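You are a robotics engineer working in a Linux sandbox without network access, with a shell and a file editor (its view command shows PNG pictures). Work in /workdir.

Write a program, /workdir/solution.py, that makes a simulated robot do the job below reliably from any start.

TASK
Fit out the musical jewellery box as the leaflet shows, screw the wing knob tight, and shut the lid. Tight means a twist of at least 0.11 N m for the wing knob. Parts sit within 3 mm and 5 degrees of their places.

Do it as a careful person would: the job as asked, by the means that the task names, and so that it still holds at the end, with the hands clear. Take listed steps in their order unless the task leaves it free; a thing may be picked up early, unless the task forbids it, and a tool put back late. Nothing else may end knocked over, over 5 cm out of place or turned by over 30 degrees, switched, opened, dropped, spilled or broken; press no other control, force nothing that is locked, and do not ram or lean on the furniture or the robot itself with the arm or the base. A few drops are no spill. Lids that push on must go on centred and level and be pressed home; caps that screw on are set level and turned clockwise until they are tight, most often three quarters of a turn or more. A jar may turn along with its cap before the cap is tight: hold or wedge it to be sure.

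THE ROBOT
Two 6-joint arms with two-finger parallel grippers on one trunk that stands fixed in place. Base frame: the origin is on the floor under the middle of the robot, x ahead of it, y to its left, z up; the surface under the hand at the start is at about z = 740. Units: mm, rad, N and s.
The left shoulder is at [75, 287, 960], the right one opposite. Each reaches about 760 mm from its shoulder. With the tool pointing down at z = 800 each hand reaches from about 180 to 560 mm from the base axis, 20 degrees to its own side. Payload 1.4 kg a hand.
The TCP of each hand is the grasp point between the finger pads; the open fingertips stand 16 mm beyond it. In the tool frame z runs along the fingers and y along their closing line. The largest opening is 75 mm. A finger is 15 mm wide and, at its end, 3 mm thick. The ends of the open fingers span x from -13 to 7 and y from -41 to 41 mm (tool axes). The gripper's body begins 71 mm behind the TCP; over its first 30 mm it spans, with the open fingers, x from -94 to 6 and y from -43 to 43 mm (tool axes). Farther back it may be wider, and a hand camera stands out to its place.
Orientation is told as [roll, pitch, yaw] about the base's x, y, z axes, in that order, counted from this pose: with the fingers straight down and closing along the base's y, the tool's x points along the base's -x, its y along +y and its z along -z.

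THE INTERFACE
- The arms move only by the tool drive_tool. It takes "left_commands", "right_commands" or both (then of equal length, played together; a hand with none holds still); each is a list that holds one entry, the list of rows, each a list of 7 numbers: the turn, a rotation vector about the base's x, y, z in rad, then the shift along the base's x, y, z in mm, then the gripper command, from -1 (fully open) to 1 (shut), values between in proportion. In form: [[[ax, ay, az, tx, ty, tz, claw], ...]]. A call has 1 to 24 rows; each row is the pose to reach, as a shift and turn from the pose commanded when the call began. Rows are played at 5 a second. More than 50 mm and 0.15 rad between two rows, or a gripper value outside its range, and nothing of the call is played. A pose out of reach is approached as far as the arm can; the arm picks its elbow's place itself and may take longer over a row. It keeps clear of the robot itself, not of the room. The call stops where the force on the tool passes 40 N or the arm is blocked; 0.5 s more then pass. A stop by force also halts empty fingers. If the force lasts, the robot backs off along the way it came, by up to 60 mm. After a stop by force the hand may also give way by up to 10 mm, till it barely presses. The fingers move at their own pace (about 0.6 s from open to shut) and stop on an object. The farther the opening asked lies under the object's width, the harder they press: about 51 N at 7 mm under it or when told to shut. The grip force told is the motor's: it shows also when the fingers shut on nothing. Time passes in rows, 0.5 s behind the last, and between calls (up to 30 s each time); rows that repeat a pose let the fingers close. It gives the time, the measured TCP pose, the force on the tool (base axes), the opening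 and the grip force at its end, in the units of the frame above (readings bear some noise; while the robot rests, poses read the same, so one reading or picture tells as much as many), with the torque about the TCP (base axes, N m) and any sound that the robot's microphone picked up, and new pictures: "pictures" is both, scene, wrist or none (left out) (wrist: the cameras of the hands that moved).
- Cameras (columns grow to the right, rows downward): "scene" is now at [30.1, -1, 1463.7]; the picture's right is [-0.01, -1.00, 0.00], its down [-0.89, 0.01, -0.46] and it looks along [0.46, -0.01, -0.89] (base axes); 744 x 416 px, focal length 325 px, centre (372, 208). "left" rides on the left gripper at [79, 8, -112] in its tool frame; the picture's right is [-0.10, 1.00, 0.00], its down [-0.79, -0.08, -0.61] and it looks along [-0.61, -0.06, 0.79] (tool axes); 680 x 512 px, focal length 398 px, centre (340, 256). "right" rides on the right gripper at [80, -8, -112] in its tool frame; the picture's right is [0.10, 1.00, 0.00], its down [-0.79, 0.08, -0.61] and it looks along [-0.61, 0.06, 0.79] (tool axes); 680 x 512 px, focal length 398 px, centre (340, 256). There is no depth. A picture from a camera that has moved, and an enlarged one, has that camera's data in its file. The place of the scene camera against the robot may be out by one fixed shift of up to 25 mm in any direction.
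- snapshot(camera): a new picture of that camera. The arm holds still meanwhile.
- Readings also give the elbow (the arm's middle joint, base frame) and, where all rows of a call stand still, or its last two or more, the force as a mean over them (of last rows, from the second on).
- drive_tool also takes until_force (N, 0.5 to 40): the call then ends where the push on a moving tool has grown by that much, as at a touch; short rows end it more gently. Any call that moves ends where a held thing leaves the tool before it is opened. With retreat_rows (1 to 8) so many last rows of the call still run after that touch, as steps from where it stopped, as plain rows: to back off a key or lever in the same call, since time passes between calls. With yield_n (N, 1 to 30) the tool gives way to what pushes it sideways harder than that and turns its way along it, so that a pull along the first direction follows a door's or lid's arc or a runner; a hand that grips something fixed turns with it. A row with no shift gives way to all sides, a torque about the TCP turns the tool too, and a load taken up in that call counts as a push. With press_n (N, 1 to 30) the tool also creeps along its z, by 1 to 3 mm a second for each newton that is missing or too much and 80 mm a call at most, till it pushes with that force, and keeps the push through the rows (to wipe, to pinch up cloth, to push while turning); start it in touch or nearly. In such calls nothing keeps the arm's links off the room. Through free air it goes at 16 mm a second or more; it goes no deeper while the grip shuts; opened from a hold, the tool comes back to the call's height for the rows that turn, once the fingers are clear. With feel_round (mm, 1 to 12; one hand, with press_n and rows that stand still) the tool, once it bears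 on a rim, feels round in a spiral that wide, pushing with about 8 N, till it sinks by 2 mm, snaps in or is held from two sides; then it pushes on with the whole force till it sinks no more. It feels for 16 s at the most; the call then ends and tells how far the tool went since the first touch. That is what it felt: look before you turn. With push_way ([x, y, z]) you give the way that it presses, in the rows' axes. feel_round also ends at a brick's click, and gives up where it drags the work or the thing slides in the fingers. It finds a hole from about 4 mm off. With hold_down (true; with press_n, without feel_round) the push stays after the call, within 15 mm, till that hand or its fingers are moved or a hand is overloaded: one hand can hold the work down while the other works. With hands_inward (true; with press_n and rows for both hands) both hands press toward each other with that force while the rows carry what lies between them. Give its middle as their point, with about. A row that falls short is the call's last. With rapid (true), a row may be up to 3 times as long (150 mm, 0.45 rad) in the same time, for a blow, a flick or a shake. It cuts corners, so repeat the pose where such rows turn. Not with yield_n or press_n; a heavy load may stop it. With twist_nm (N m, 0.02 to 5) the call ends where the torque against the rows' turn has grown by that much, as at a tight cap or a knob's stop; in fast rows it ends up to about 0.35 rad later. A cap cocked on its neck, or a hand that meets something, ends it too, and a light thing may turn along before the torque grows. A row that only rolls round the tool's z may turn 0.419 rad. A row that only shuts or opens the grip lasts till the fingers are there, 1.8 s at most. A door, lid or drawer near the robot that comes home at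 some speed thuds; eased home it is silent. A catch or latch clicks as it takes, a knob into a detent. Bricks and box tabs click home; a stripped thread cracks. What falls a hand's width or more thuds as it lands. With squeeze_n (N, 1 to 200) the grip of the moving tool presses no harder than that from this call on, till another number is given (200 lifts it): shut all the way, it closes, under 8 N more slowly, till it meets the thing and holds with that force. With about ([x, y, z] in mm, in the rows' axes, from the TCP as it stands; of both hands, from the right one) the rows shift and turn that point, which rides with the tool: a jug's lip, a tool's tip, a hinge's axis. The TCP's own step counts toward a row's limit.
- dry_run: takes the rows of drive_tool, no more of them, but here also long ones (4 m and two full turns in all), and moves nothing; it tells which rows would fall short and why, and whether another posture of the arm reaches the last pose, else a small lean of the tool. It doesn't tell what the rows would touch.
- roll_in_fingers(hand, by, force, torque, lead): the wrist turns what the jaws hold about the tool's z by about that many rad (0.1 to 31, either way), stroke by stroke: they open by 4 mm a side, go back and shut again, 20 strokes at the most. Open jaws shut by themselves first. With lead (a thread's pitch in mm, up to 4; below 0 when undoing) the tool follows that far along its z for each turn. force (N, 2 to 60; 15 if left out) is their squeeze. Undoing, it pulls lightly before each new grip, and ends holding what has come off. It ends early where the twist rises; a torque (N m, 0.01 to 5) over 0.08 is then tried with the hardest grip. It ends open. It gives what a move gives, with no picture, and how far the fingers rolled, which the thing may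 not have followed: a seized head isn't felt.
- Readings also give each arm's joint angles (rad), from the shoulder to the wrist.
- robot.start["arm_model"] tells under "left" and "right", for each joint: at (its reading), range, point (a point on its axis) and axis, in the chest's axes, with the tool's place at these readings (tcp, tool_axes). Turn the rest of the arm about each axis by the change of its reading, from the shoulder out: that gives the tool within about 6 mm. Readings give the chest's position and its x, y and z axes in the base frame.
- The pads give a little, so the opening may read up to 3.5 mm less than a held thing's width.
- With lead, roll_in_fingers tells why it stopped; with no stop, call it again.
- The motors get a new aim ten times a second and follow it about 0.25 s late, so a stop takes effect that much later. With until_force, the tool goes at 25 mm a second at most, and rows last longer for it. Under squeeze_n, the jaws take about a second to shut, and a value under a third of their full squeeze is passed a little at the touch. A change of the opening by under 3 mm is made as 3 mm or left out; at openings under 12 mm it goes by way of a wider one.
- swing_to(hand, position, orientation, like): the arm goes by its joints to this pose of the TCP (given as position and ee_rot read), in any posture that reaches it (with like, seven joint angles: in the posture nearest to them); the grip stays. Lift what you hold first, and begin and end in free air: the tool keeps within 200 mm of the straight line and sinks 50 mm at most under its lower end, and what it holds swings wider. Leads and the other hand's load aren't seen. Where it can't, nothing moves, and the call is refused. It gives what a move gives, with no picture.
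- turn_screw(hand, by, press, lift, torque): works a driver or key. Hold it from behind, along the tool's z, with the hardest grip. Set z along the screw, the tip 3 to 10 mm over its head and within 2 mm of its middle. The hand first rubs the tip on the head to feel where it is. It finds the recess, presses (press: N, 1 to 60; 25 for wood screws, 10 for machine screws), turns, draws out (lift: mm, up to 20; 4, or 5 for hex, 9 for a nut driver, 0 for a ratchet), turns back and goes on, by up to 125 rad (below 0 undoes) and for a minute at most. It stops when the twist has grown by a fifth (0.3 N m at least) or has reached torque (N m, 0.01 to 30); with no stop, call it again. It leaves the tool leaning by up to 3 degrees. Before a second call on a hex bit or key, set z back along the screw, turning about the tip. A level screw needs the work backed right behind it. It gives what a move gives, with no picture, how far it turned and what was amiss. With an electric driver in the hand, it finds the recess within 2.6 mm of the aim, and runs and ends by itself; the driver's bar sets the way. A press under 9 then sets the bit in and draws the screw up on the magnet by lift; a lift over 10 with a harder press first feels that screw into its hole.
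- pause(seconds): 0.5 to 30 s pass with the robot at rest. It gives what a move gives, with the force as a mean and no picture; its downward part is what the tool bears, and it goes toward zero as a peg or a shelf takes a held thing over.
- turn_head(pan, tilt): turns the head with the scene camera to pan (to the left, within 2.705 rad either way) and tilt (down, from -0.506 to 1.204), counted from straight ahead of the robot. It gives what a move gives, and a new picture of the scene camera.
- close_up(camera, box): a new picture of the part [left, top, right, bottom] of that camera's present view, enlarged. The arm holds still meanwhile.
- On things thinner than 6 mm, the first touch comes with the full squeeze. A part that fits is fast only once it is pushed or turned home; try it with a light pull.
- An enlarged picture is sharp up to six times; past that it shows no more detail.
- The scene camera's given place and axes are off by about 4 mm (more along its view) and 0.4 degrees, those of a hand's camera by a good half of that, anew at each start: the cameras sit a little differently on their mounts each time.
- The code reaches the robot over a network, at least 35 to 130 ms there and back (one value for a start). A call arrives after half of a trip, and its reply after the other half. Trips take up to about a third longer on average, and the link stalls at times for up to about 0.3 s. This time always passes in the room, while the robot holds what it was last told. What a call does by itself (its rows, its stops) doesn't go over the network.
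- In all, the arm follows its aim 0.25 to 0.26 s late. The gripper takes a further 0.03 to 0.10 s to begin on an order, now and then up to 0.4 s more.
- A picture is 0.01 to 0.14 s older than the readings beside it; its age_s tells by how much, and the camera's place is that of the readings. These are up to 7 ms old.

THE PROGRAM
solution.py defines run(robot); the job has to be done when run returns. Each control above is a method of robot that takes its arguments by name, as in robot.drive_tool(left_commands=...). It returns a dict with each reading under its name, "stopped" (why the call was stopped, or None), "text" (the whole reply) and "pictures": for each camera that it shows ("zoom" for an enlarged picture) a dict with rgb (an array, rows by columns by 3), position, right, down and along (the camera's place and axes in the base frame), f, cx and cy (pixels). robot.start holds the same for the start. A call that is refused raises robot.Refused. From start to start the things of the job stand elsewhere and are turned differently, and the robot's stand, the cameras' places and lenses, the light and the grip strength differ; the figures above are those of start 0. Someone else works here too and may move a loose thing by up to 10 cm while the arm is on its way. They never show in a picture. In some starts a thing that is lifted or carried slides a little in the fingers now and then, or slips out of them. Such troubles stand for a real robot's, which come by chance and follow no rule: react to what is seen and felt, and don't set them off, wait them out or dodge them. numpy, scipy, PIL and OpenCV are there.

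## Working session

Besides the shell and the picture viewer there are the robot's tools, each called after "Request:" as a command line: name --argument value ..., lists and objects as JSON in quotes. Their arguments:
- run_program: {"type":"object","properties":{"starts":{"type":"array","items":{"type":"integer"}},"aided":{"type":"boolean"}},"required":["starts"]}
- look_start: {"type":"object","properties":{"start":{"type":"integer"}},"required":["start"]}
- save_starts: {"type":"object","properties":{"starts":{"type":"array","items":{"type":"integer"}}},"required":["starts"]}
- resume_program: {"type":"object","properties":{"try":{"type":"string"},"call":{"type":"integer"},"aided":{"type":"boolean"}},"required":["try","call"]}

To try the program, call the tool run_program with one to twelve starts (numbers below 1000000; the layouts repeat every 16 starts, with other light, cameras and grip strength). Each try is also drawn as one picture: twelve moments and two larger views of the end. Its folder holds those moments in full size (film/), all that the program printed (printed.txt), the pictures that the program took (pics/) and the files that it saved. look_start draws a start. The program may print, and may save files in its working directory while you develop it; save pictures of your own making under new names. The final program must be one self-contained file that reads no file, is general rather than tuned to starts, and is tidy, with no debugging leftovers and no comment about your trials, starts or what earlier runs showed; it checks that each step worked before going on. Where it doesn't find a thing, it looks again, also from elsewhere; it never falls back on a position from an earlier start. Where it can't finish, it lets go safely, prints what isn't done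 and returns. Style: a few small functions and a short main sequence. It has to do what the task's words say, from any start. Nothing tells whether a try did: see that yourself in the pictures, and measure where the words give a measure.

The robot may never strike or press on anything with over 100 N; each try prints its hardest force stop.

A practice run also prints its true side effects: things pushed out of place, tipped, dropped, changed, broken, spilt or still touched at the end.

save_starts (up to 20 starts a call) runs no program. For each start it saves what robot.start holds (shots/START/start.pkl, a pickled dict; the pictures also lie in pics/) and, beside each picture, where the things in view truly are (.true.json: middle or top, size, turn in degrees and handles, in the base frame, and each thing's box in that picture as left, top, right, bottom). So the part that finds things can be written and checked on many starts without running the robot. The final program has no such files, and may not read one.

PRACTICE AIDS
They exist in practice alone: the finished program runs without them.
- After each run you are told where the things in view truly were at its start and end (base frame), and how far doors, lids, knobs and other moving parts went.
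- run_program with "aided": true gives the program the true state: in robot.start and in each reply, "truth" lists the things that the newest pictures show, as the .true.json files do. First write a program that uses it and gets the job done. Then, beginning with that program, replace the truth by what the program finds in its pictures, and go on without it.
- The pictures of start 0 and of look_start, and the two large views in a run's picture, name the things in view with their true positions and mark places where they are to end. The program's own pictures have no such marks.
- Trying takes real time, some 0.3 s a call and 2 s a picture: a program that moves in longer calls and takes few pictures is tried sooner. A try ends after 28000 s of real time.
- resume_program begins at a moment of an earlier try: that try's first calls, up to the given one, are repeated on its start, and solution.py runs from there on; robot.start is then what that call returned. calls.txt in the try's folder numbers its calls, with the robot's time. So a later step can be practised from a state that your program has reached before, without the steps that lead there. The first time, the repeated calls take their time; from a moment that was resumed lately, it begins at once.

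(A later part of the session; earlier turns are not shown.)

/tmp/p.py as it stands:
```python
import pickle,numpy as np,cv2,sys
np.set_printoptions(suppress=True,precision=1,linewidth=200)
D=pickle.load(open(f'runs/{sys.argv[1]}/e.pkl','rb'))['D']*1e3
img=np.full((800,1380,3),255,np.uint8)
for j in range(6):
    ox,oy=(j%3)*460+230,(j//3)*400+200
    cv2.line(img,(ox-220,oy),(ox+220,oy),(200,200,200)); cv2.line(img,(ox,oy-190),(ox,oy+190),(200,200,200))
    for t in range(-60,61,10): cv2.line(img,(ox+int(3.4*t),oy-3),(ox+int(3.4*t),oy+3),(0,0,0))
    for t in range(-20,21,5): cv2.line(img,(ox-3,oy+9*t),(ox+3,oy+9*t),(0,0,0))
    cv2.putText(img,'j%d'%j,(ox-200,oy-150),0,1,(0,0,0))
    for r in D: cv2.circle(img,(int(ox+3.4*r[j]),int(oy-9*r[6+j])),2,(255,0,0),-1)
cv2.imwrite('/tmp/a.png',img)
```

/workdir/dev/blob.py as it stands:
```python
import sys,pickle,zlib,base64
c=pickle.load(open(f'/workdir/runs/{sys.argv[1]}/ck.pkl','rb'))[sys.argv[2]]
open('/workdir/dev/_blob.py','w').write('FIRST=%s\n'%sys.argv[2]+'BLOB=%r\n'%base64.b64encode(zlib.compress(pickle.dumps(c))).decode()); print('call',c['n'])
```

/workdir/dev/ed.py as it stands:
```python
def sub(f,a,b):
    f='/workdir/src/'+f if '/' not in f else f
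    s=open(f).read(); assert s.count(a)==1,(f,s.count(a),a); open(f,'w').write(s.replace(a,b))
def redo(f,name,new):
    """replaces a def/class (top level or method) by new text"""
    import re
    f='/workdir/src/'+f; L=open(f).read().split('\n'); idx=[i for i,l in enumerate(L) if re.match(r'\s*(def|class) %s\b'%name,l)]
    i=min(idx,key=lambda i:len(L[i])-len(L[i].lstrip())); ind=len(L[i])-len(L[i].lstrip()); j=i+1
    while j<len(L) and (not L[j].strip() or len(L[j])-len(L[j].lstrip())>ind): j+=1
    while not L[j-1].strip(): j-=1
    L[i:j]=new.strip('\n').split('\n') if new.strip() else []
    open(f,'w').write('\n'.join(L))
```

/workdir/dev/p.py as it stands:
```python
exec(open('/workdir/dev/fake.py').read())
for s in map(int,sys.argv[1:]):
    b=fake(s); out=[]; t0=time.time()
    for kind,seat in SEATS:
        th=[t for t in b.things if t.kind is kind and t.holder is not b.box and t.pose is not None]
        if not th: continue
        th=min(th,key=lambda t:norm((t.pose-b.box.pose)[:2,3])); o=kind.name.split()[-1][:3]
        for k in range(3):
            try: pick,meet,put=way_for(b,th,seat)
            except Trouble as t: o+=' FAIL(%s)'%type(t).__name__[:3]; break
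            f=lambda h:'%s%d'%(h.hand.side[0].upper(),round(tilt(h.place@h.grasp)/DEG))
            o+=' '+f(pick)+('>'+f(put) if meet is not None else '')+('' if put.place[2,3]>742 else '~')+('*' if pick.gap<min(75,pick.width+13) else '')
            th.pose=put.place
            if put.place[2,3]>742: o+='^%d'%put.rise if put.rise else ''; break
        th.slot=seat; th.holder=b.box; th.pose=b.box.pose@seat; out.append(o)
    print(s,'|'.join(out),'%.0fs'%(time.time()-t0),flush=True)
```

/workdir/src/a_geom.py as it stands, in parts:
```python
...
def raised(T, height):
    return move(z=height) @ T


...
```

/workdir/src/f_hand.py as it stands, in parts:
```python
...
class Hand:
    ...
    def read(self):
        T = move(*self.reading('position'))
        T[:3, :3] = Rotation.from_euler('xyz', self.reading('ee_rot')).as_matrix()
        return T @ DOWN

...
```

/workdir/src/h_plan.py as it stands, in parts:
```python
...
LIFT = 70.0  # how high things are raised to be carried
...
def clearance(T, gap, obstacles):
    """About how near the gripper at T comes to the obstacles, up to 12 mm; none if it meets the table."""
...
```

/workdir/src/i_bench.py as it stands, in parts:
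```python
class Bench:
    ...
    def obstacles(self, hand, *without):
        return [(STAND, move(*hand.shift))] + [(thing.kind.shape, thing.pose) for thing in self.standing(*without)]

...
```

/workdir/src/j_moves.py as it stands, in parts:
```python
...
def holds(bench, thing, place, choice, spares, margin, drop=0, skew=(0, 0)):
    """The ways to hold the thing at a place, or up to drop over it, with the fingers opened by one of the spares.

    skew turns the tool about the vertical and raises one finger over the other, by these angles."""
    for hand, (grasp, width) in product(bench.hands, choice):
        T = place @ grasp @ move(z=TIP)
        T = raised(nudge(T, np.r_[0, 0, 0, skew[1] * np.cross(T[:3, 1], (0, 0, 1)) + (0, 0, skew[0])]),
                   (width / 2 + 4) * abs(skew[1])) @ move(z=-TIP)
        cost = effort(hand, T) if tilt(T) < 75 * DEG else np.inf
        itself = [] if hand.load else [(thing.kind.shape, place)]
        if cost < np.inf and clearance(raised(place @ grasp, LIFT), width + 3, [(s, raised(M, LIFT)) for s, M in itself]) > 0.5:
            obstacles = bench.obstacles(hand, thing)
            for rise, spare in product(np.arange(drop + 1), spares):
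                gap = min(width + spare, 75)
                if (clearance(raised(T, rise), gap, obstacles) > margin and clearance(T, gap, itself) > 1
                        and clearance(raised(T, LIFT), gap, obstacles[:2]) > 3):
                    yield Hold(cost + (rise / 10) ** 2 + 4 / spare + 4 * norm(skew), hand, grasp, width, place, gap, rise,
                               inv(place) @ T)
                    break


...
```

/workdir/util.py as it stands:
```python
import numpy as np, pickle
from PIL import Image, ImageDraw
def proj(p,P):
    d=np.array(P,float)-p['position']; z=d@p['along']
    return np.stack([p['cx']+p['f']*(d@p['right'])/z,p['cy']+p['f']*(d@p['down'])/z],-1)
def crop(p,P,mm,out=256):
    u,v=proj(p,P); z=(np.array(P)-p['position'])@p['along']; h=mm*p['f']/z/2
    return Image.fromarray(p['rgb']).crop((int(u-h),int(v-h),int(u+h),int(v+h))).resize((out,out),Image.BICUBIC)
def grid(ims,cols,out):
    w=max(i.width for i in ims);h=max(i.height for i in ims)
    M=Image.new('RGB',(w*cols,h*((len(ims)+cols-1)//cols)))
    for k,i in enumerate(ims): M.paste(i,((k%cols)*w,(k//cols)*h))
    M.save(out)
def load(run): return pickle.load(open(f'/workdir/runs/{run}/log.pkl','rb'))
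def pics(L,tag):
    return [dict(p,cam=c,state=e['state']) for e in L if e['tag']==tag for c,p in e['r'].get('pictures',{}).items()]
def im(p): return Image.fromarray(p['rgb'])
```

```bash
cd /workdir && grep -v -E "CHECKPOINT|TRUTH lid" runs/043_start43/notes.txt | awk '/strokes/{f=1} f' | awk '/STEP/{g=1} g||!/sight box/' | cut -c1-130 | sed 's/np.float64//g' | head -150
```

```text
72 621s strokes right 20.00 -110.00
80 644s mend [-1.6 0.0 -2.0 -0.2 -0.1 0.0] [0.5 -2.7 -3.2 -0.1 0.2 -0.3]
81 644s inspect wing knob 0.57 [0.7 -0.0 -1.8 0.7 -0.7 -1.7]
95 667s stroke [0.05, 0.07, 0.05, 0.1, 0.06, 0.05, 0.1, 0.08, 0.04, 0.05, 0.03, 0.0]
97 668s start 0
98 668s SPY yaw [(' knob', [0.1, 37.2], -30.0, [778.0, 804.0])]
101 675s inspect wing knob 0.63 [-0.2 1.2 -0.8 -0.3 -0.8 3.6]
115 696s stroke [0.02, 0.05, 0.05, 0.06, 0.06, 0.06, 0.07, 0.04, 0.04, 0.07, 0.07, 0.09]
117 698s start 0
118 698s SPY yaw [(' knob', [-0.9, 37.1], 161.0, [778.0, 803.0])]
121 704s inspect wing knob 0.63 [0.0 1.1 -0.6 -0.3 -0.1 11.6]
135 724s stroke [0.08, 0.07, 0.03, 0.07, 0.05, 0.08, 0.06, 0.09, 0.04, 0.05, 0.04, 0.06]
137 726s start 0
138 726s SPY yaw [(' knob', [0.1, 37.2], -19.0, [777.0, 803.0])]
141 732s inspect wing knob 0.63 [-0.4 1.1 -0.4 -0.1 -0.0 1.0]
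155 752s stroke [0.01, 0.08, 0.09, 0.1, 0.06, 0.03, 0.06, 0.06, 0.04, 0.04, 0.09, 0.09]
157 754s start 0
158 754s SPY yaw [(' knob', [1.1, 37.3], 160.0, [777.0, 802.0])]
161 761s inspect wing knob 0.66 [-0.2 0.8 -0.2 -0.3 -0.3 -0.4]
175 780s stroke [0.03, 0.05, 0.07, 0.03, 0.05, 0.04, 0.06, 0.07, 0.06, 0.1, 0.05, 0.08]
177 782s start 0
178 782s SPY yaw [(' knob', [0.1, 37.2], -20.0, [777.0, 802.0])]
181 789s inspect wing knob 0.63 [-0.2 0.9 -0.4 -0.4 -0.1 1.3]
195 808s stroke [0.06, 0.03, 0.07, 0.06, 0.05, 0.07, 0.06, 0.06, 0.07, 0.03, 0.05, 0.06]
197 810s start 0
198 810s SPY yaw [(' knob', [1.1, 37.3], 162.0, [776.0, 802.0])]
201 816s inspect wing knob 0.64 [-0.3 0.7 -0.1 -0.3 0.1 0.5]
215 836s stroke [0.04, 0.05, 0.09, 0.08, 0.08, 0.03, 0.03, 0.05, 0.04, 0.02, 0.06, 0.06]
217 838s start 0
218 838s SPY yaw [(' knob', [1.1, 37.3], -16.0, [776.0, 801.0])]
221 844s inspect wing knob 0.65 [-0.4 0.7 -0.1 -0.3 -0.0 1.9]
235 864s stroke [0.03, 0.04, 0.06, 0.03, 0.07, 0.09, 0.06, 0.03, 0.07, 0.08, 0.06, 0.1]
237 866s start 0
238 866s SPY yaw [(' knob', [1.1, 37.3], 164.0, [775.0, 801.0])]
241 872s inspect wing knob 0.64 [-0.4 0.6 -0.2 -0.4 0.0 -0.4]
255 892s stroke [0.07, 0.04, 0.05, 0.07, 0.07, 0.05, 0.03, 0.07, 0.04, 0.08, 0.03, 0.03]
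257 893s start 0
258 893s SPY yaw [(' knob', [1.1, 37.3], -17.0, [775.0, 800.0])]
261 900s inspect wing knob 0.63 [-0.2 0.1 -0.4 -0.2 0.3 -1.4]
275 920s stroke [0.01, 0.05, 0.07, 0.05, 0.03, 0.05, 0.04, 0.06, 0.05, 0.09, 0.02, 0.06]
277 922s start 0
278 922s SPY yaw [(' knob', [1.1, 37.3], 161.0, [775.0, 800.0])]
281 928s inspect wing knob 0.59 [-0.0 -0.0 -1.3 -0.7 -0.1 -3.3]
295 948s stroke [0.05, 0.06, 0.05, 0.05, 0.01, 0.07, 0.04, 0.04, 0.06, 0.07, 0.02, 0.08]
297 950s start 0
298 950s SPY yaw [(' knob', [1.1, 37.3], -19.0, [774.0, 800.0])]
301 956s inspect wing knob 0.59 [0.0 0.1 -0.9 -0.2 0.1 -0.5]
312 974s STOPPED stopped in row 3 (right hand): the held thing left the tool; the commanded pose is now the measured one
315 977s tight 13 0.47 [(0.003164738308044213), (0.08791450618046177), (0.06479237189038836), np.flo
317 979s start 0
318 979s SPY yaw [(' knob', [0.5, 37.3], 174.0, [774.0, 799.0])]
321 986s inspect wing knob 0.60 [-0.2 0.1 -0.8 -0.2 -0.3 13.8]
324 992s tight 13 0.51 [(0.051226656975955874), (0.01818964169289852), (0.07690611510050455), np.flo
326 994s start 0
327 994s SPY yaw [(' knob', [0.8, 38.3], 163.0, [774.0, 799.0])]
329 996s inspect wing knob 0.61 [0.2 0.3 -0.8 -0.4 0.4 -4.2]
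330 1003s STEP fit the ring roll
330 1003s way ring roll 5.26 [('left', 0, 53, 73, 0), ('left', 0, 53, 69, 10)]
338 1024s sight ring roll 0.29 [54.6 15.2 0.7 0.1 -0.0 -2.7]
338 1024s TROUBLE the ring roll is not where it was
352 1035s survey []
362 1052s learn left 0.59 [-10.6 -0.5 1.6 -0.1 0.6 0.3]
368 1068s learn right 0.56 [-1.5 -0.6 -2.8 -0.6 -0.2 -0.1]
368 1068s way ring roll 4.77 [('left', 0, 53, 73, 0), ('left', 0, 53, 69, 10)]
375 1090s sight ring roll 0.85 [-2.4 -0.9 -0.8 -0.1 -1.1 -0.8]
377 1092s sight ring roll 0.89 [-0.5 -2.2 0.6 0.0 -0.1 -0.3]
385 1101s seize 43.20 53
388 1104s held 0.85 [-2.2 -0.2 -2.3 -0.0 -0.4 -0.2]
388 1104s way ring roll 5.62 [('left', False, 53, 0, 0), ('left', 0, 53, 69, 12)]
391 1114s held 0.69 [-1.9 -0.2 -2.1 -0.1 0.2 -0.0]
391 1114s sight box 0.58 [-3.7 -2.0 -2.4 -0.4 0.8 -0.7]
394 1118s held 0.73 [-1.7 -0.1 -2.0 -0.2 0.6 -0.1]
394 1118s sight box 0.57 [0.2 -0.3 0.7 -0.0 0.2 0.1]
399 1126s peck [3.4 -1.3 9.9 -0.6 -1.3 -0.0] [-1.3 0.9 -7.0 0.1 0.1 -0.0] 1.00
400 1127s down 0 [1.8 -0.4 14.1 -0.4 -0.6 0.0]
402 1128s held 0.56 [-1.6 -0.2 -2.4 0.1 0.3 -0.0]
402 1128s sight box 0.56 [-0.1 -1.4 1.7 -0.4 0.2 -0.0]
402 1128s release [2.7 0.1 13.1 0.2 -1.4 -0.0]
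419 1149s sight box 0.62 [-0.1 0.4 1.0 0.2 0.0 0.2]
419 1149s inspect ring roll 0.69 [0.6 -1.1 0.4 0.7 -0.8 0.9]
419 1149s proud 0.80
420 1149s TRUTH ring roll [-89.8 -28.6  23. ] 1 {'tilt': 0, 'foot_top_z': [746.0, 779.0]}
420 1149s STEP fit the ring roll
420 1149s way ring roll 4.14 [('right', 20, 20.7, 40.7, 0), ('right', 20, 20.7, 36.7, 0)]
426 1168s sight ring roll 0.86 [2.1 1.5 -2.8 0.1 -0.4 1.2]
428 1170s sight ring roll 0.86 [0.3 1.6 0.6 0.0 -0.1 0.1]
434 1178s seize 17.20 20.70
437 1182s held 0.81 [-1.6 0.2 -0.6 0.2 -0.6 0.3]
437 1182s way ring roll 2.96 [('right', False, 20.7, 0, 0), ('right', 19, 20.7, 36.7, 0)]
440 1190s held 0.73 [-1.2 0.3 -1.0 0.1 -0.6 0.4]
440 1190s sight box 0.62 [2.7 3.8 4.2 0.2 0.2 0.5]
443 1195s held 0.69 [-1.0 0.1 -1.2 0.2 -0.1 0.0]
443 1195s sight box 0.60 [-0.2 0.2 0.3 -0.1 -0.0 -0.0]
448 1203s peck [2.7 1.8 10.2 0.4 -0.5 -0.1] [-0.2 -1.4 -2.6 -0.5 0.6 -0.2] 2.30
458 1215s peck [1.3 1.3 5.4 0.2 -0.2 -0.1] [-0.4 -0.1 -2.9 -0.3 0.5 0.0] 1.70
468 1226s peck [2.4 1.8 9.4 0.2 -0.1 -0.0] [-0.9 -0.3 -1.7 -0.6 0.8 -0.1] 3.60
480 1239s peck [1.3 1.4 4.8 0.1 -0.0 -0.1] [-1.2 -0.7 -1.9 -0.5 0.6 -0.2] 4.80
486 1247s peck [2.4 2.1 9.2 0.2 -0.4 -0.0] [-0.6 -0.3 -2.2 -0.5 0.7 0.1] 2.50
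488 1248s held 0.60 [-1.0 0.3 -1.0 0.1 0.3 0.5]
488 1248s sight box 0.61 [0.5 0.8 1.7 0.1 -0.1 0.1]
502 1266s peck [1.6 1.5 3.3 0.3 -0.3 -0.1] [-1.1 0.0 -3.6 -0.3 0.4 -0.1] 2.60
503 1269s down 0 [3.9 0.2 13.5 0.0 -0.8 0.2]
504 1271s down 3 [3.0 0.9 12.8 0.2 -0.8 0.2]
506 1271s held 0.43 [0.9 -0.1 0.4 -0.1 0.3 -0.4]
506 1271s sight box 0.59 [0.0 0.2 -1.6 -0.1 0.1 -0.1]
506 1271s release [2.1 0.2 14.4 0.1 -1.2 1.3]
506 1271s TROUBLE the ring roll has caught on its way in
509 1277s held 0.54 [1.5 0.2 0.5 0.1 -0.4 0.3]
509 1277s way ring roll 5.03 [('right', False, 20.7, 0, 0), ('right', 20, 20.7, 36.7, 0)]
512 1283s held 0.49 [1.5 -0.3 0.7 -0.1 0.8 -1.1]
512 1283s sight box 0.62 [0.4 -2.4 0.3 0.1 0.0 -0.2]
515 1288s held 0.53 [1.2 0.3 0.3 0.2 -0.3 0.4]
515 1288s sight box 0.63 [0.7 0.6 1.2 -0.2 -0.2 0.1]
529 1306s peck [3.0 2.1 7.0 0.8 -0.9 -0.1] [-2.4 -1.3 -10.0 -0.4 0.5 -0.0] 0.40
530 1308s down 0 [-1.0 0.3 11.6 -0.1 0.2 -0.1]
531 1310s down 3 [-1.0 -0.1 10.9 -0.1 0.1 0.0]
533 1311s held 0.52 [0.9 0.1 0.1 0.1 0.1 0.5]
533 1311s sight box 0.61 [-0.9 1.3 -1.3 0.0 0.1 0.1]
533 1311s release [0.2 -1.3 14.5 0.2 0.3 -0.1]
533 1311s TROUBLE the ring roll has caught on its way in
536 1316s held 0.51 [1.3 0.2 0.4 0.2 -0.5 0.5]
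536 1316s way ring roll 4.81 [('right', False, 20.7, 0, 0), ('right', 20, 20.7, 36.7, 0)]
539 1322s held 0.47 [1.2 0.3 0.4 0.2 0.4 0.6]
539 1322s sight box 0.64 [-0.1 0.2 1.0 0.3 -0.1 0.1]
542 1327s held 0.44 [2.9 0.3 -0.1 0.2 -2.0 0.6]
542 1327s sight box 0.63 [-0.1 0.6 0.4 -0.2 -0.1 -0.0]
549 1338s peck [1.9 1.1 5.5 1.3 -1.5 0.0] [-1.8 -1.1 -5.8 0.4 -0.6 0.1] 1.50
550 1340s down 0 [2.0 2.7 8.2 0.7 -0.8 0.2]
551 1342s down 3 [1.8 2.0 7.4 0.6 -0.6 0.1]
553 1342s held 0.42 [0.7 -0.1 0.3 -0.1 -0.2 -0.2]
553 1342s sight box 0.62 [0.6 -1.2 -1.2 -0.1 0.2 -0.2]
553 1342s release [3.6 2.5 10.3 1.1 0.8 1.1]
553 1342s TROUBLE the ring roll has caught on its way in
556 1348s held 0.54 [1.8 0.0 0.2 -0.0 -0.6 -0.0]
573 1368s survey []
577 1381s learn left 0.62 [-0.4 -0.7 0.1 0.6 -0.3 -0.0]
583 1398s learn right 0.58 [0.1 -1.5 -3.0 -0.3 0.0 0.0]
583 1398s way ring roll 4.45 [('right', 30, 20.7, 40.7, 0), ('right', 30, 20.7, 36.7, 0)]
587 1411s sight ring roll 0.87 [6.9 -1.3 -3.9 -0.2 0.0 0.2]
589 1413s sight ring roll 0.86 [-0.3 0.6 1.0 -0.1 0.0 0.2]
598 1423s seize 17.00 20.70
601 1426s held 0.75 [1.0 0.4 -0.1 0.1 -1.3 0.1]
601 1426s way ring roll 3.33 [('right', False, 20.7, 0, 0), ('right', 29, 20.7, 36.7, 0)]
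604 1436s held 0.66 [0.9 0.3 -0.2 0.1 -1.8 0.3]
604 1436s sight box 0.66 [-1.6 3.1 4.7 0.7 -0.0 -0.2]
607 1441s held 0.68 [1.3 0.2 -0.3 0.0 -1.7 -0.0]
607 1441s sight box 0.67 [-0.1 0.2 0.1 0.1 0.1 0.1]
617 1454s peck [3.1 2.1 10.9 0.7 -0.6 -0.0] [-0.2 -0.9 -2.6 -0.4 0.5 -0.1] 2.20
631 1470s peck [0.6 0.3 5.6 0.2 -0.3 0.1] [-1.4 -1.2 -2.6 -0.4 0.4 -0.0] 2.60
641 1481s peck [2.9 2.1 9.8 0.5 -0.6 -0.2] [1.5 0.7 1.3 -0.0 -0.2 -0.1] 3.10
```

```bash
cd /workdir && python3 - <<'E'
exec(open('/workdir/dev/ed.py').read())
sub('j_moves.py',"""                if (clearance(raised(T, rise), gap, obstacles) > margin and clearance(T, gap, itself) > 1
                        and clearance(raised(T, LIFT), gap, obstacles[:2]) > 3):
""","""                if (all(clearance(raised(T, rise), between_, obstacles) > margin for between_ in (gap, width, (gap + width) / 2))
                        and clearance(T, gap, itself) > 1 and clearance(raised(T, LIFT), gap, obstacles[:2]) > 3):
""".replace('between_','opening'))
E
python3 dev/blob.py 043_start43 7; ./build.sh dev/_blob.py; tail -2 runs/043_start43/calls.txt | cut -c1-100; (python3 dev/p.py 0 1 2 3 4 5 6 7 > /tmp/p1.txt 2>&1 &) ; (python3 dev/p.py 8 9 10 11 12 13 14 15 > /tmp/p2.txt 2>&1 &)
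```

```text
call 773
1114 1647.8 s drive_tool
1115 1653.0 s drive_tool
```

Request:
resume_program --try "043_start43" --call 773 --aided true

```text
start 43: the program ran to its end; ended at 1809 s after 359 calls; force stops 0; side effects: none; picture: runs/044_start43/film.png
truly, at the start (base frame, mm): jewellery box middle [503.0, -44.0, 757.0], turned -96.0 degrees; long divider middle [566.0, 255.0, 761.0], turned -9.0 degrees; short divider middle [558.0, 211.0, 761.0], turned -9.0 degrees; short divider middle [551.0, 166.0, 761.0], turned -9.0 degrees; music movement middle [321.0, -312.0, 757.0], turned -119.0 degrees; movement cover middle [528.0, 367.0, 756.0], turned -25.0 degrees; ring roll middle [376.0, -22.0, 757.0], turned 168.0 degrees; ring roll middle [594.0, -259.0, 757.0], turned 117.0 degrees; ring roll middle [626.0, -320.0, 757.0], turned -52.0 degrees; watch pillow middle [466.0, -262.0, 757.0], turned 168.0 degrees; watch pillow middle [320.0, -189.0, 757.0], turned -109.0 degrees; earring pad middle [488.0, -351.0, 755.0], turned 26.0 degrees; wing knob middle [335.0, 162.0, 746.0], turned -39.0 degrees; divider rack middle [558.0, 211.0, 748.0], turned -99.0 degrees; parts rest middle [551.0, 357.0, 747.0], turned -25.0 degrees; jewellery box glass lid middle [636.0, -58.0, 753.0], turned to 180.0 degrees (shut 0.0, open 180.0)
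truly, at the end (base frame, mm): jewellery box middle [505.0, -42.0, 757.0], turned -98.0 degrees; long divider middle [506.0, -42.0, 759.0], turned -98.0 degrees; short divider middle [511.0, -8.0, 759.0], turned -7.0 degrees; short divider middle [501.0, -77.0, 759.0], turned -8.0 degrees; music movement middle [535.0, -46.0, 763.0], turned -100.0 degrees; movement cover middle [535.0, -47.0, 771.0], turned -99.0 degrees; ring roll middle [489.0, 46.0, 768.0], turned -8.0 degrees; ring roll middle [484.0, 9.0, 762.0], turned -97.0 degrees; ring roll middle [385.0, -216.0, 750.0], turned -145.0 degrees; watch pillow middle [466.0, -262.0, 757.0], turned 168.0 degrees; watch pillow middle [320.0, -189.0, 757.0], turned -109.0 degrees; earring pad middle [488.0, -351.0, 755.0], turned 26.0 degrees; wing knob middle [543.0, -47.0, 787.0], turned 174.0 degrees; card drawer middle [438.0, 554.0, 755.0], turned -87.0 degrees; card drawer middle [438.0, 665.0, 755.0], turned -94.0 degrees
truly, parts that move: jewellery box glass lid turns from 0 (shut) to 180 (open) degrees: 180 at the start, 180 to 180 on the way, 180 at the end
the ring roll has slipped
the ring roll has slipped
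no hand can move the ring roll
no hand can move the ring roll
no hand can move the ring roll
no hand can move the ring roll
no hand can move the ring roll
left: ['fit the ring roll', 'fit the earring pad', 'fit the pillow', 'fit the pillow', 'shut the lid', 'put the box back']
```

```bash
cd /workdir; cat /tmp/p1.txt /tmp/p2.txt; d=$(ls -d runs/* | tail -1); grep -v -E "CHECKPOINT|TRUTH lid|sight box|held" $d/notes.txt | cut -c1-130 | head -120
```

```text
0 div L20|div R20|div L10|mov R0~ R20|cov L30^3|kno L0>R20|rol R30^10|rol R10^10|rol R30~ L0^10|pad R20^10|pil R20^10|pil R10^10 64s
1 div R0|div R0|div R0|mov R10|cov L0~ R20^3|kno L10>R0|rol R0^10|rol R0^10|rol R0^10|pad R0^10|pil R0^10|pil R0^10 62s
2 div L20|div L20|div L10|mov R0~ R10|cov L20^3|kno L30>R20|rol L0^10|rol R10^10|rol R10^10|pad R0^10|pil R20^10|pil R10^10 49s
3 div R30|div R10|div R10|mov R0~ R0|cov R30^3|kno L10>R0|rol R0^10|rol R30~ R0^10|rol R30~ R0^10|pad R0^10|pil R0^10|pil R10^10 105s
4 div L20|div L20|div L10|mov R40|cov L30^3|kno L10>R0~ L30|rol L0^10|rol L30^10|rol R0~ L0^10|pad R55~ R20^10|pil R20~ L20^10|pil R20~ R30^10 102s
5 div R0|div R0|div R0|mov R0|cov R30*^3|kno L10>R0|rol R0^10|rol R10^15|rol R0^10|pad R0^10|pil R0^10|pil R20~ R0^10 77s
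6 div L30|div R10|div L40|mov R10|cov L0~ R10^3|kno L10>R20|rol R0~ L40^10|rol R0~ L30^10|rol R40^10|pad R10^10|pil R30^9|pil R0^10 54s
7 div L10|div L10|div L0|mov R20|cov L10^3|kno L20>R20|rol R20^10|rol R10^10|rol R20^10|pad R0^10|pil R30^10|pil R20^10 46s
8 div L0|div L0|div L0|mov R0~ R0|cov L0^3|kno R30>L5|rol R0^17|rol L10^10|rol R30^10|pad R0^10|pil R0^10|pil R0^10 104s
9 div L30|div R10|div R20|mov R0|cov L0~ R0^3|kno L10>R0|rol R0^10|rol R30^10|rol R30^10|pad R10^10|pil R0^10|pil R0^10 62s
10 div L0|div L0|div L0|mov R10~ R0|cov L10^3|kno L0>R5|rol R0^10|rol R0^10|rol R30~ L0^10|pad R0^10|pil R0^10|pil R0^10 95s
11 div L40|div L30|div L20|mov R30|cov L40^3|kno L10>R30|rol L0^10|rol R40^10|rol R40^10|pad R10^10|pil R40^10|pil R20^10 40s
12 div R30|div R20|div R20|mov R10|cov L0~ R10^3|kno L0>R0|rol R0^10|rol R0^10|rol R10^10|pad R0^10|pil R20^9|pil R0^10 60s
13 div R0|div R0|div R0|mov R0~ R0|cov L20^3|kno L10>R0|rol R0^10|rol R0^10|rol R0^10|pad R20^10|pil R10^10|pil R0^10 77s
14 div L30|div R20|div L20|mov R0~ R10|cov L0~ R10^3|kno L0>R0|rol R0^10|rol R30^10|rol R0^10|pad R40~ R0^10|pil R10^10|pil R10^10 70s
15 div R40|div R20|div R30|mov R10~ R20|cov L0~ R20^3|kno L0>R20|rol R20^10|rol R30^10|rol R30~ R20^10|pad R10^10|pil R20^9|pil R50~ R10^10 67sgrep: runs/tmp/notes.txt: No such file or directory
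```

```bash
cd /workdir && grep -v -E "CHECKPOINT|TRUTH lid|sight box" runs/044_start43/notes.txt | cut -c1-120 | head -90
```

```text
0 0s STEP fit the ring roll
0 0s way ring roll 7.94 [('right', 30, 53, 73, 0), ('right', 30, 53, 69, 10)]
12 1174s sight ring roll 0.89 [1.6 -3.8 -1.4 0.1 0.1 1.8]
14 1176s sight ring roll 0.79 [-0.4 0.1 0.3 -0.0 0.0 -0.2]
21 1184s seize 46.20 53
24 1189s held 0.21 [-1.1 -0.1 -0.4 -0.0 0.2 0.1]
24 1189s TROUBLE the ring roll has slipped
27 1190s held 0.28 [-1.0 0.0 -0.4 -0.0 0.2 0.3]
27 1190s way ring roll 6.94 [('right', False, 53, 0, 0), ('right', 30, 53, 69, 11)]
31 1204s held 0.38 [-0.5 -0.6 0.4 -0.2 -0.0 0.1]
34 1211s held 0.45 [-0.1 -0.2 -0.6 -0.0 -0.2 -0.0]
41 1220s peck [3.7 1.9 12.8 0.8 -1.3 -0.2] [-0.8 -0.2 -4.1 0.1 0.2 -0.0] 1.40
42 1222s down 0 [-0.5 0.9 13.4 0.2 0.1 0.0]
44 1223s held 0.41 [-1.6 -0.3 0.2 -0.1 0.4 -0.1]
44 1223s release [-0.6 3.1 13.7 -0.5 0.3 0.5]
61 1242s inspect ring roll 0.72 [-0.1 0.7 1.7 -0.2 0.8 -2.2]
61 1242s proud 2.16
62 1242s TRUTH ring roll [-50.4 -29.3  22. ] -3 {'tilt': 0, 'foot_top_z': [746.0, 779.0]}
62 1242s STEP fit the ring roll
62 1242s way ring roll 8.15 [('right', 30, 53, 73, 0), ('right', 30, 53, 69, 10)]
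67 1260s sight ring roll 0.89 [1.2 -0.9 -4.2 -0.4 0.2 0.4]
69 1262s sight ring roll 0.88 [0.0 -0.0 0.9 -0.0 0.1 0.2]
75 1269s seize 43.80 53
78 1272s held 0.88 [-0.4 -0.0 -0.3 0.2 -0.2 -0.6]
78 1272s way ring roll 6.43 [('right', False, 53, 0, 0), ('right', 30, 53, 69, 10)]
82 1286s held 0.50 [6.8 -0.4 1.1 -0.2 -1.3 0.0]
85 1291s held 0.48 [6.4 -0.4 1.4 -0.2 -1.3 -0.0]
98 1306s peck [3.2 0.8 9.7 0.2 -0.7 -0.1] [2.8 -1.7 3.5 -0.5 -0.4 -0.3] 4.00
112 1322s peck [3.0 -1.1 5.6 -0.3 -0.7 -0.3] [2.8 -2.0 3.0 -0.5 -0.6 -0.3] 3.80
118 1329s peck [1.6 0.8 6.3 -0.0 -0.2 -0.1] [1.3 -0.0 2.8 -0.4 -0.1 -0.2] 4.80
132 1345s peck [3.2 -0.7 6.1 -0.2 -0.5 -0.1] [2.9 -1.5 2.8 -0.4 -0.4 -0.2] 3.70
146 1360s peck [1.4 -0.1 5.6 0.3 -0.6 -0.2] [1.6 -0.7 2.6 0.2 -0.4 -0.2] 4.30
148 1361s held 0.50 [6.5 -0.4 1.3 -0.0 -1.3 -0.3]
161 1377s peck [3.4 1.4 10.2 0.3 -0.7 0.0] [2.9 -1.4 1.9 -0.5 -0.3 -0.2] 3.80
172 1390s peck [2.5 1.7 9.8 0.4 -0.6 -0.0] [0.8 0.3 1.3 -0.1 -0.0 -0.2] 3.10
186 1405s peck [0.6 1.0 6.0 0.3 -0.3 0.1] [-1.4 1.0 0.6 0.1 0.3 0.2] 3.40
191 1412s peck [1.9 1.4 6.8 0.3 -0.3 0.2] [0.1 1.2 0.8 0.1 0.3 0.2] 3.90
197 1419s peck [2.3 1.4 9.3 0.7 -0.9 0.1] [0.7 -0.5 0.5 0.1 -0.3 -0.0] 3.80
199 1420s held 0.17 [3.1 0.0 0.9 -0.0 -0.6 0.2]
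199 1420s TROUBLE the ring roll has slipped
202 1423s held 0.16 [3.2 -0.0 0.9 -0.1 -0.7 0.2]
219 1442s survey []
223 1455s learn left 0.58 [-0.4 -1.4 -0.0 0.4 -0.2 -0.1]
235 1476s learn right 0.61 [-2.9 0.6 -2.8 -0.1 0.3 0.1]
235 1476s way ring roll inf None
235 1476s way ring roll inf None
235 1476s way ring roll inf None
235 1476s TROUBLE no hand can move the ring roll
249 1516s survey []
253 1528s learn left 0.59 [0.5 -0.0 0.3 -0.1 -0.0 0.0]
265 1549s learn right 0.61 [0.2 -0.3 0.3 -0.1 -0.0 -0.1]
265 1549s way ring roll inf None
265 1549s way ring roll inf None
265 1549s way ring roll inf None
265 1549s TROUBLE no hand can move the ring roll
279 1589s survey []
283 1601s learn left 0.59 [-0.0 0.1 0.0 0.0 -0.0 0.1]
295 1623s learn right 0.61 [0.2 -0.0 0.1 0.1 0.0 0.0]
295 1623s way ring roll inf None
295 1623s way ring roll inf None
295 1623s way ring roll inf None
295 1623s TROUBLE no hand can move the ring roll
309 1662s survey []
313 1675s learn left 0.59 [0.1 -0.0 0.1 0.0 0.0 -0.1]
325 1697s learn right 0.61 [-0.3 -0.0 -0.1 -0.1 0.0 -0.1]
325 1697s way ring roll inf None
325 1697s way ring roll inf None
325 1697s way ring roll inf None
325 1697s TROUBLE no hand can move the ring roll
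339 1736s survey []
343 1749s learn left 0.60 [0.1 -0.3 0.0 -0.0 -0.0 -0.0]
355 1770s learn right 0.61 [0.0 0.4 -0.2 0.1 -0.1 0.1]
355 1770s way ring roll inf None
355 1770s way ring roll inf None
355 1770s way ring roll inf None
355 1770s TROUBLE no hand can move the ring roll
```

View /workdir/runs/044_start43/film.png

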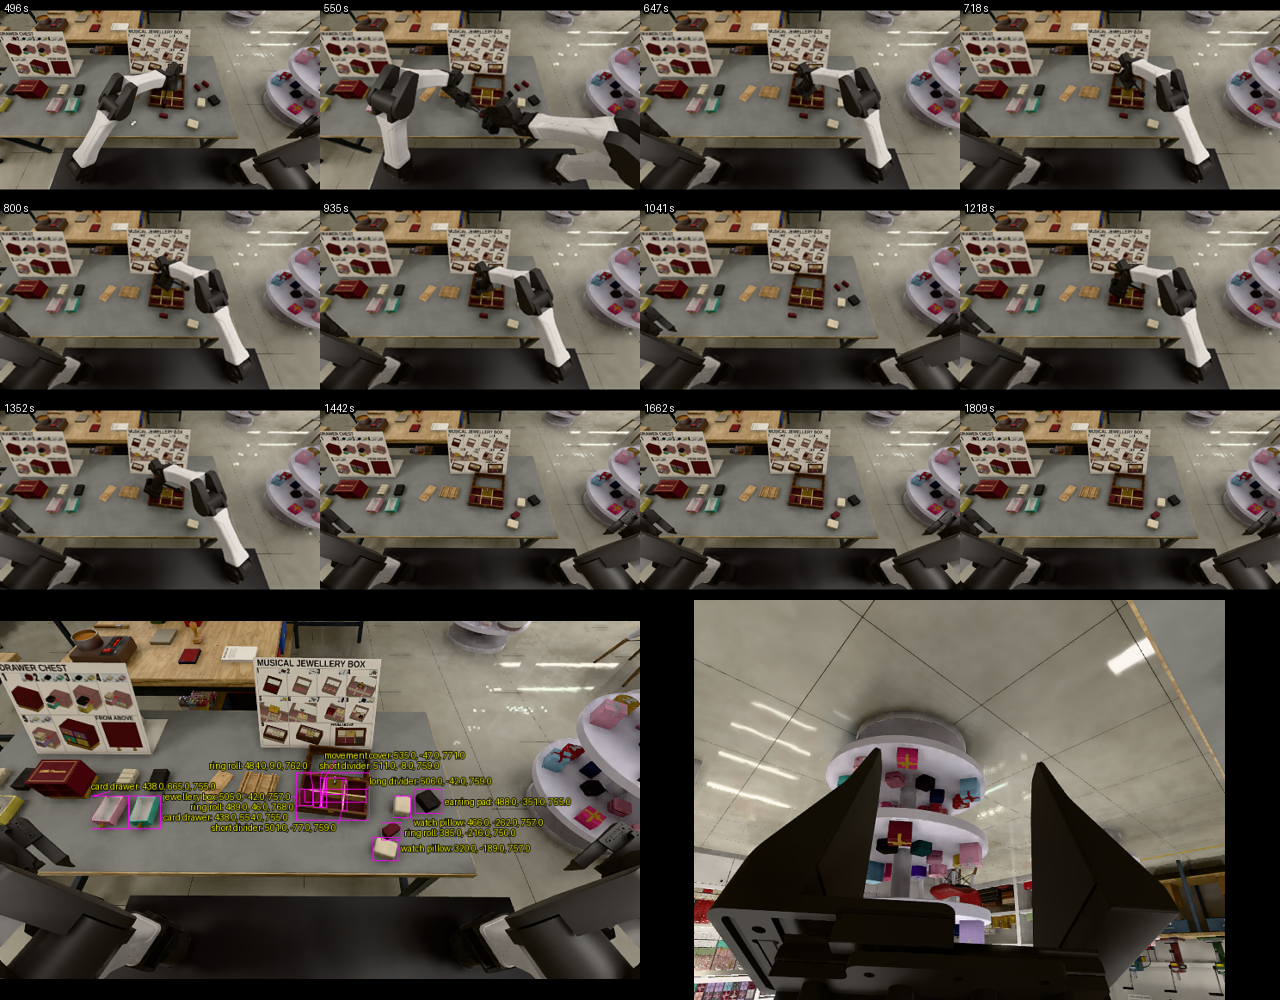

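```bash
cd /workdir && cat > dev/fh.py <<'E'
import sys,glob,pickle
sys.path.insert(0,'/workdir')
from util import *
run=sys.argv[1]; w=int(sys.argv[2]); box=tuple(map(int,sys.argv[3].split(','))); ims=[]
for a in sys.argv[4:]:
    n,k=(a.split(':')+['0'])[:2]
    f=sorted(glob.glob(f'/workdir/runs/{run}/fit{int(n):03d}_*.jpg'),key=lambda f:int(f.split('_')[-1][:-4]))[int(k)]
    i=Image.open(f).crop(box); i=i.resize((w,w*i.height//i.width),Image.LANCZOS); ImageDraw.Draw(i).text((3,3),a,fill=(255,255,0)); ims.append(i)
grid(ims,min(len(ims),1400//w),'/tmp/a.png')
E
python3 dev/fh.py 044_start43 460 140,0,540,320 24 34 61:1 78 82 85 148 199 202
```

```text
(no output)
```

View /tmp/a.png

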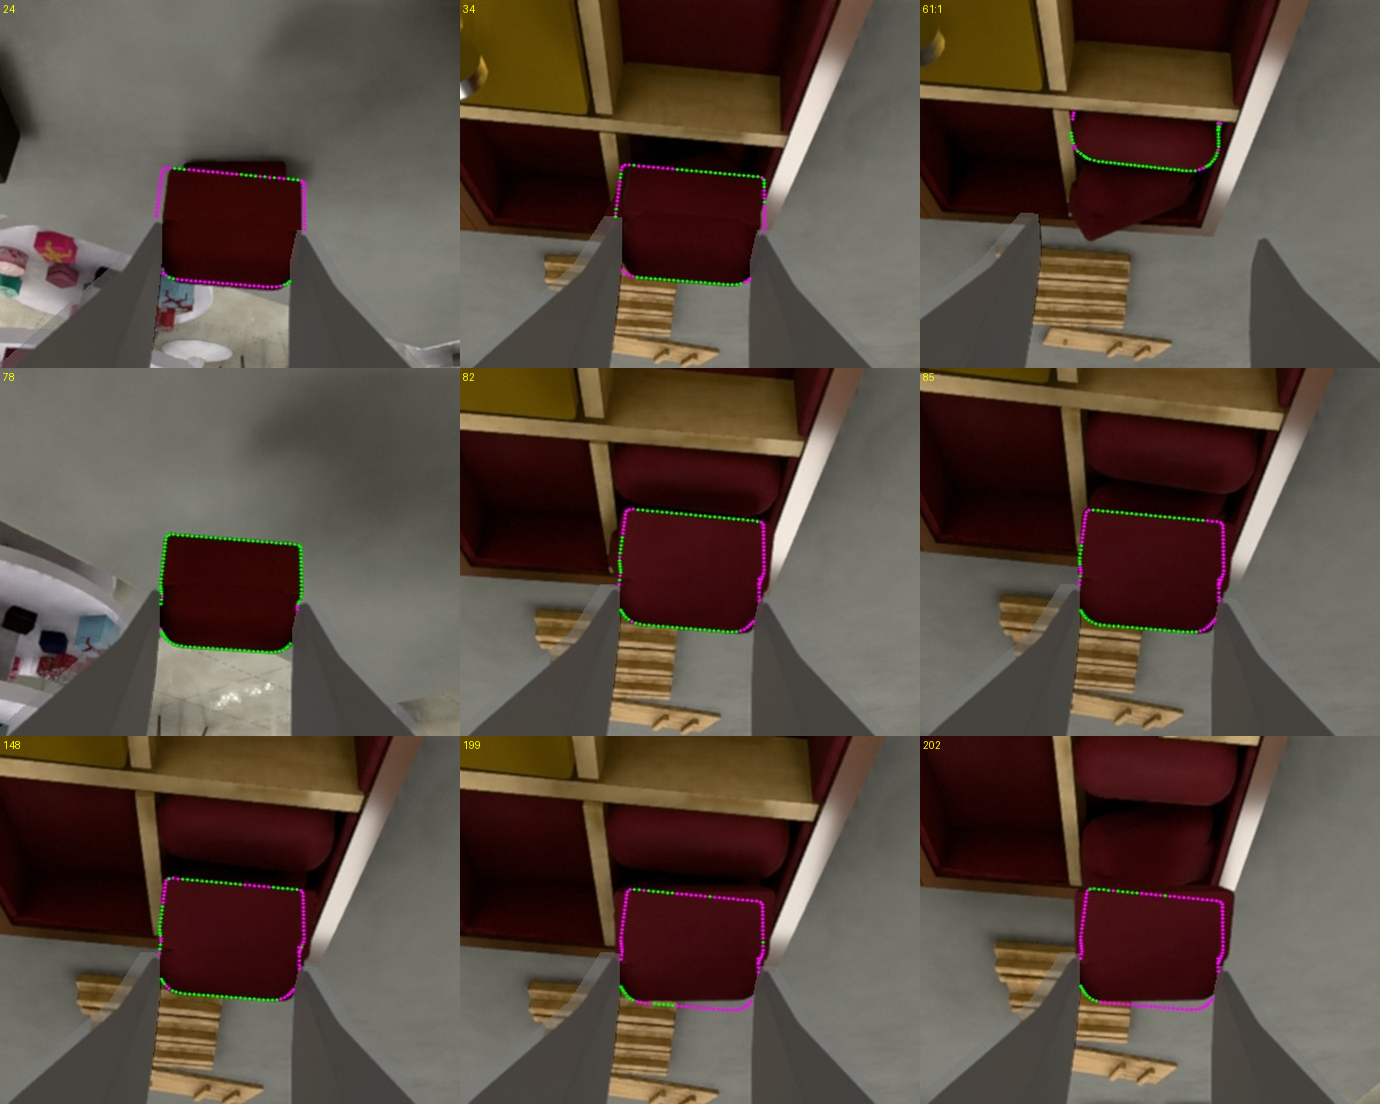

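```bash
cd /workdir && cat > dev/th.py <<'E'
import pickle,sys,numpy as np
L=pickle.load(open(f'/workdir/runs/{sys.argv[1]}/log.pkl','rb')); name=sys.argv[2]; a,b=map(int,sys.argv[3:5]); side=sys.argv[5]; prev=None
for i,l in enumerate(L[a:b],a+1):
    t=l['r'].get('truth') or []; t=t['things'] if isinstance(t,dict) else t
    bx=[x for x in t if x['name']=='jewellery box']
    if not bx: continue
    c,s=np.cos(np.radians(bx[0]['yaw'])),np.sin(np.radians(bx[0]['yaw'])); out=[]
    for x in t:
        d=np.array(x['centre'])-bx[0]['centre']; p=(round(c*d[0]+s*d[1]),round(c*d[1]-s*d[0]),round(x['centre'][2]-740))
        if name in x['name'] and abs(p[0])<130 and abs(p[1])<90: out.append((*p,round((x['yaw']-bx[0]['yaw']+90)%180-90),x.get('tilt')))
    if out!=prev: print(i,l['name'][:5],l['r'].get(side+'_finger_gap'),bx[0]['centre'][:2],out)
    prev=out
E
python3 dev/th.py 044_start43 roll 28 62 right
```

```text
29 drive 42.0 [505.0, -43.0] [(-76, -26, 30, 71, 90), (-42, -28, 80, -7, 3)]
30 drive 42.0 [505.0, -43.0] [(-76, -26, 30, 71, 90), (-45, -25, 73, -7, 4)]
32 drive 42.0 [505.0, -43.0] [(-76, -26, 30, 71, 90), (-45, -29, 68, -1, 4)]
33 drive 42.0 [505.0, -43.0] [(-76, -26, 30, 71, 90), (-44, -30, 64, -1, 4)]
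35 drive 42.0 [505.0, -43.0] [(-78, -26, 30, 74, 90), (-46, -29, 62, 0, 5)]
36 drive 42.0 [505.0, -43.0] [(-81, -27, 29, 79, 90), (-51, -30, 62, 0, 5)]
37 drive 42.0 [505.0, -43.0] [(-81, -27, 29, 79, 90), (-49, -27, 62, 0, 5)]
38 drive 42.0 [505.0, -43.0] [(-81, -27, 29, 79, 90), (-49, -28, 61, 0, 5)]
41 drive 42.0 [505.0, -43.0] [(-81, -27, 29, 79, 90), (-46, -32, 45, 0, 4)]
42 drive 42.0 [505.0, -43.0] [(-81, -27, 29, 79, 90), (-47, -31, 37, 0, 4)]
45 drive 42.0 [505.0, -43.0] [(-81, -27, 29, 79, 90), (-47, -31, 38, 0, 5)]
46 drive 42.0 [505.0, -43.0] [(-81, -27, 29, 79, 90), (-47, -31, 37, 0, 5)]
49 drive 42.0 [505.0, -43.0] [(-81, -27, 29, 79, 90), (-47, -30, 37, 0, 5)]
58 drive 69.0 [505.0, -43.0] [(-81, -27, 29, 80, 90), (-50, -30, 22, -4, 0)]
59 drive 69.0 [505.0, -43.0] [(-81, -27, 29, 80, 90), (-50, -29, 22, -3, 0)]
```

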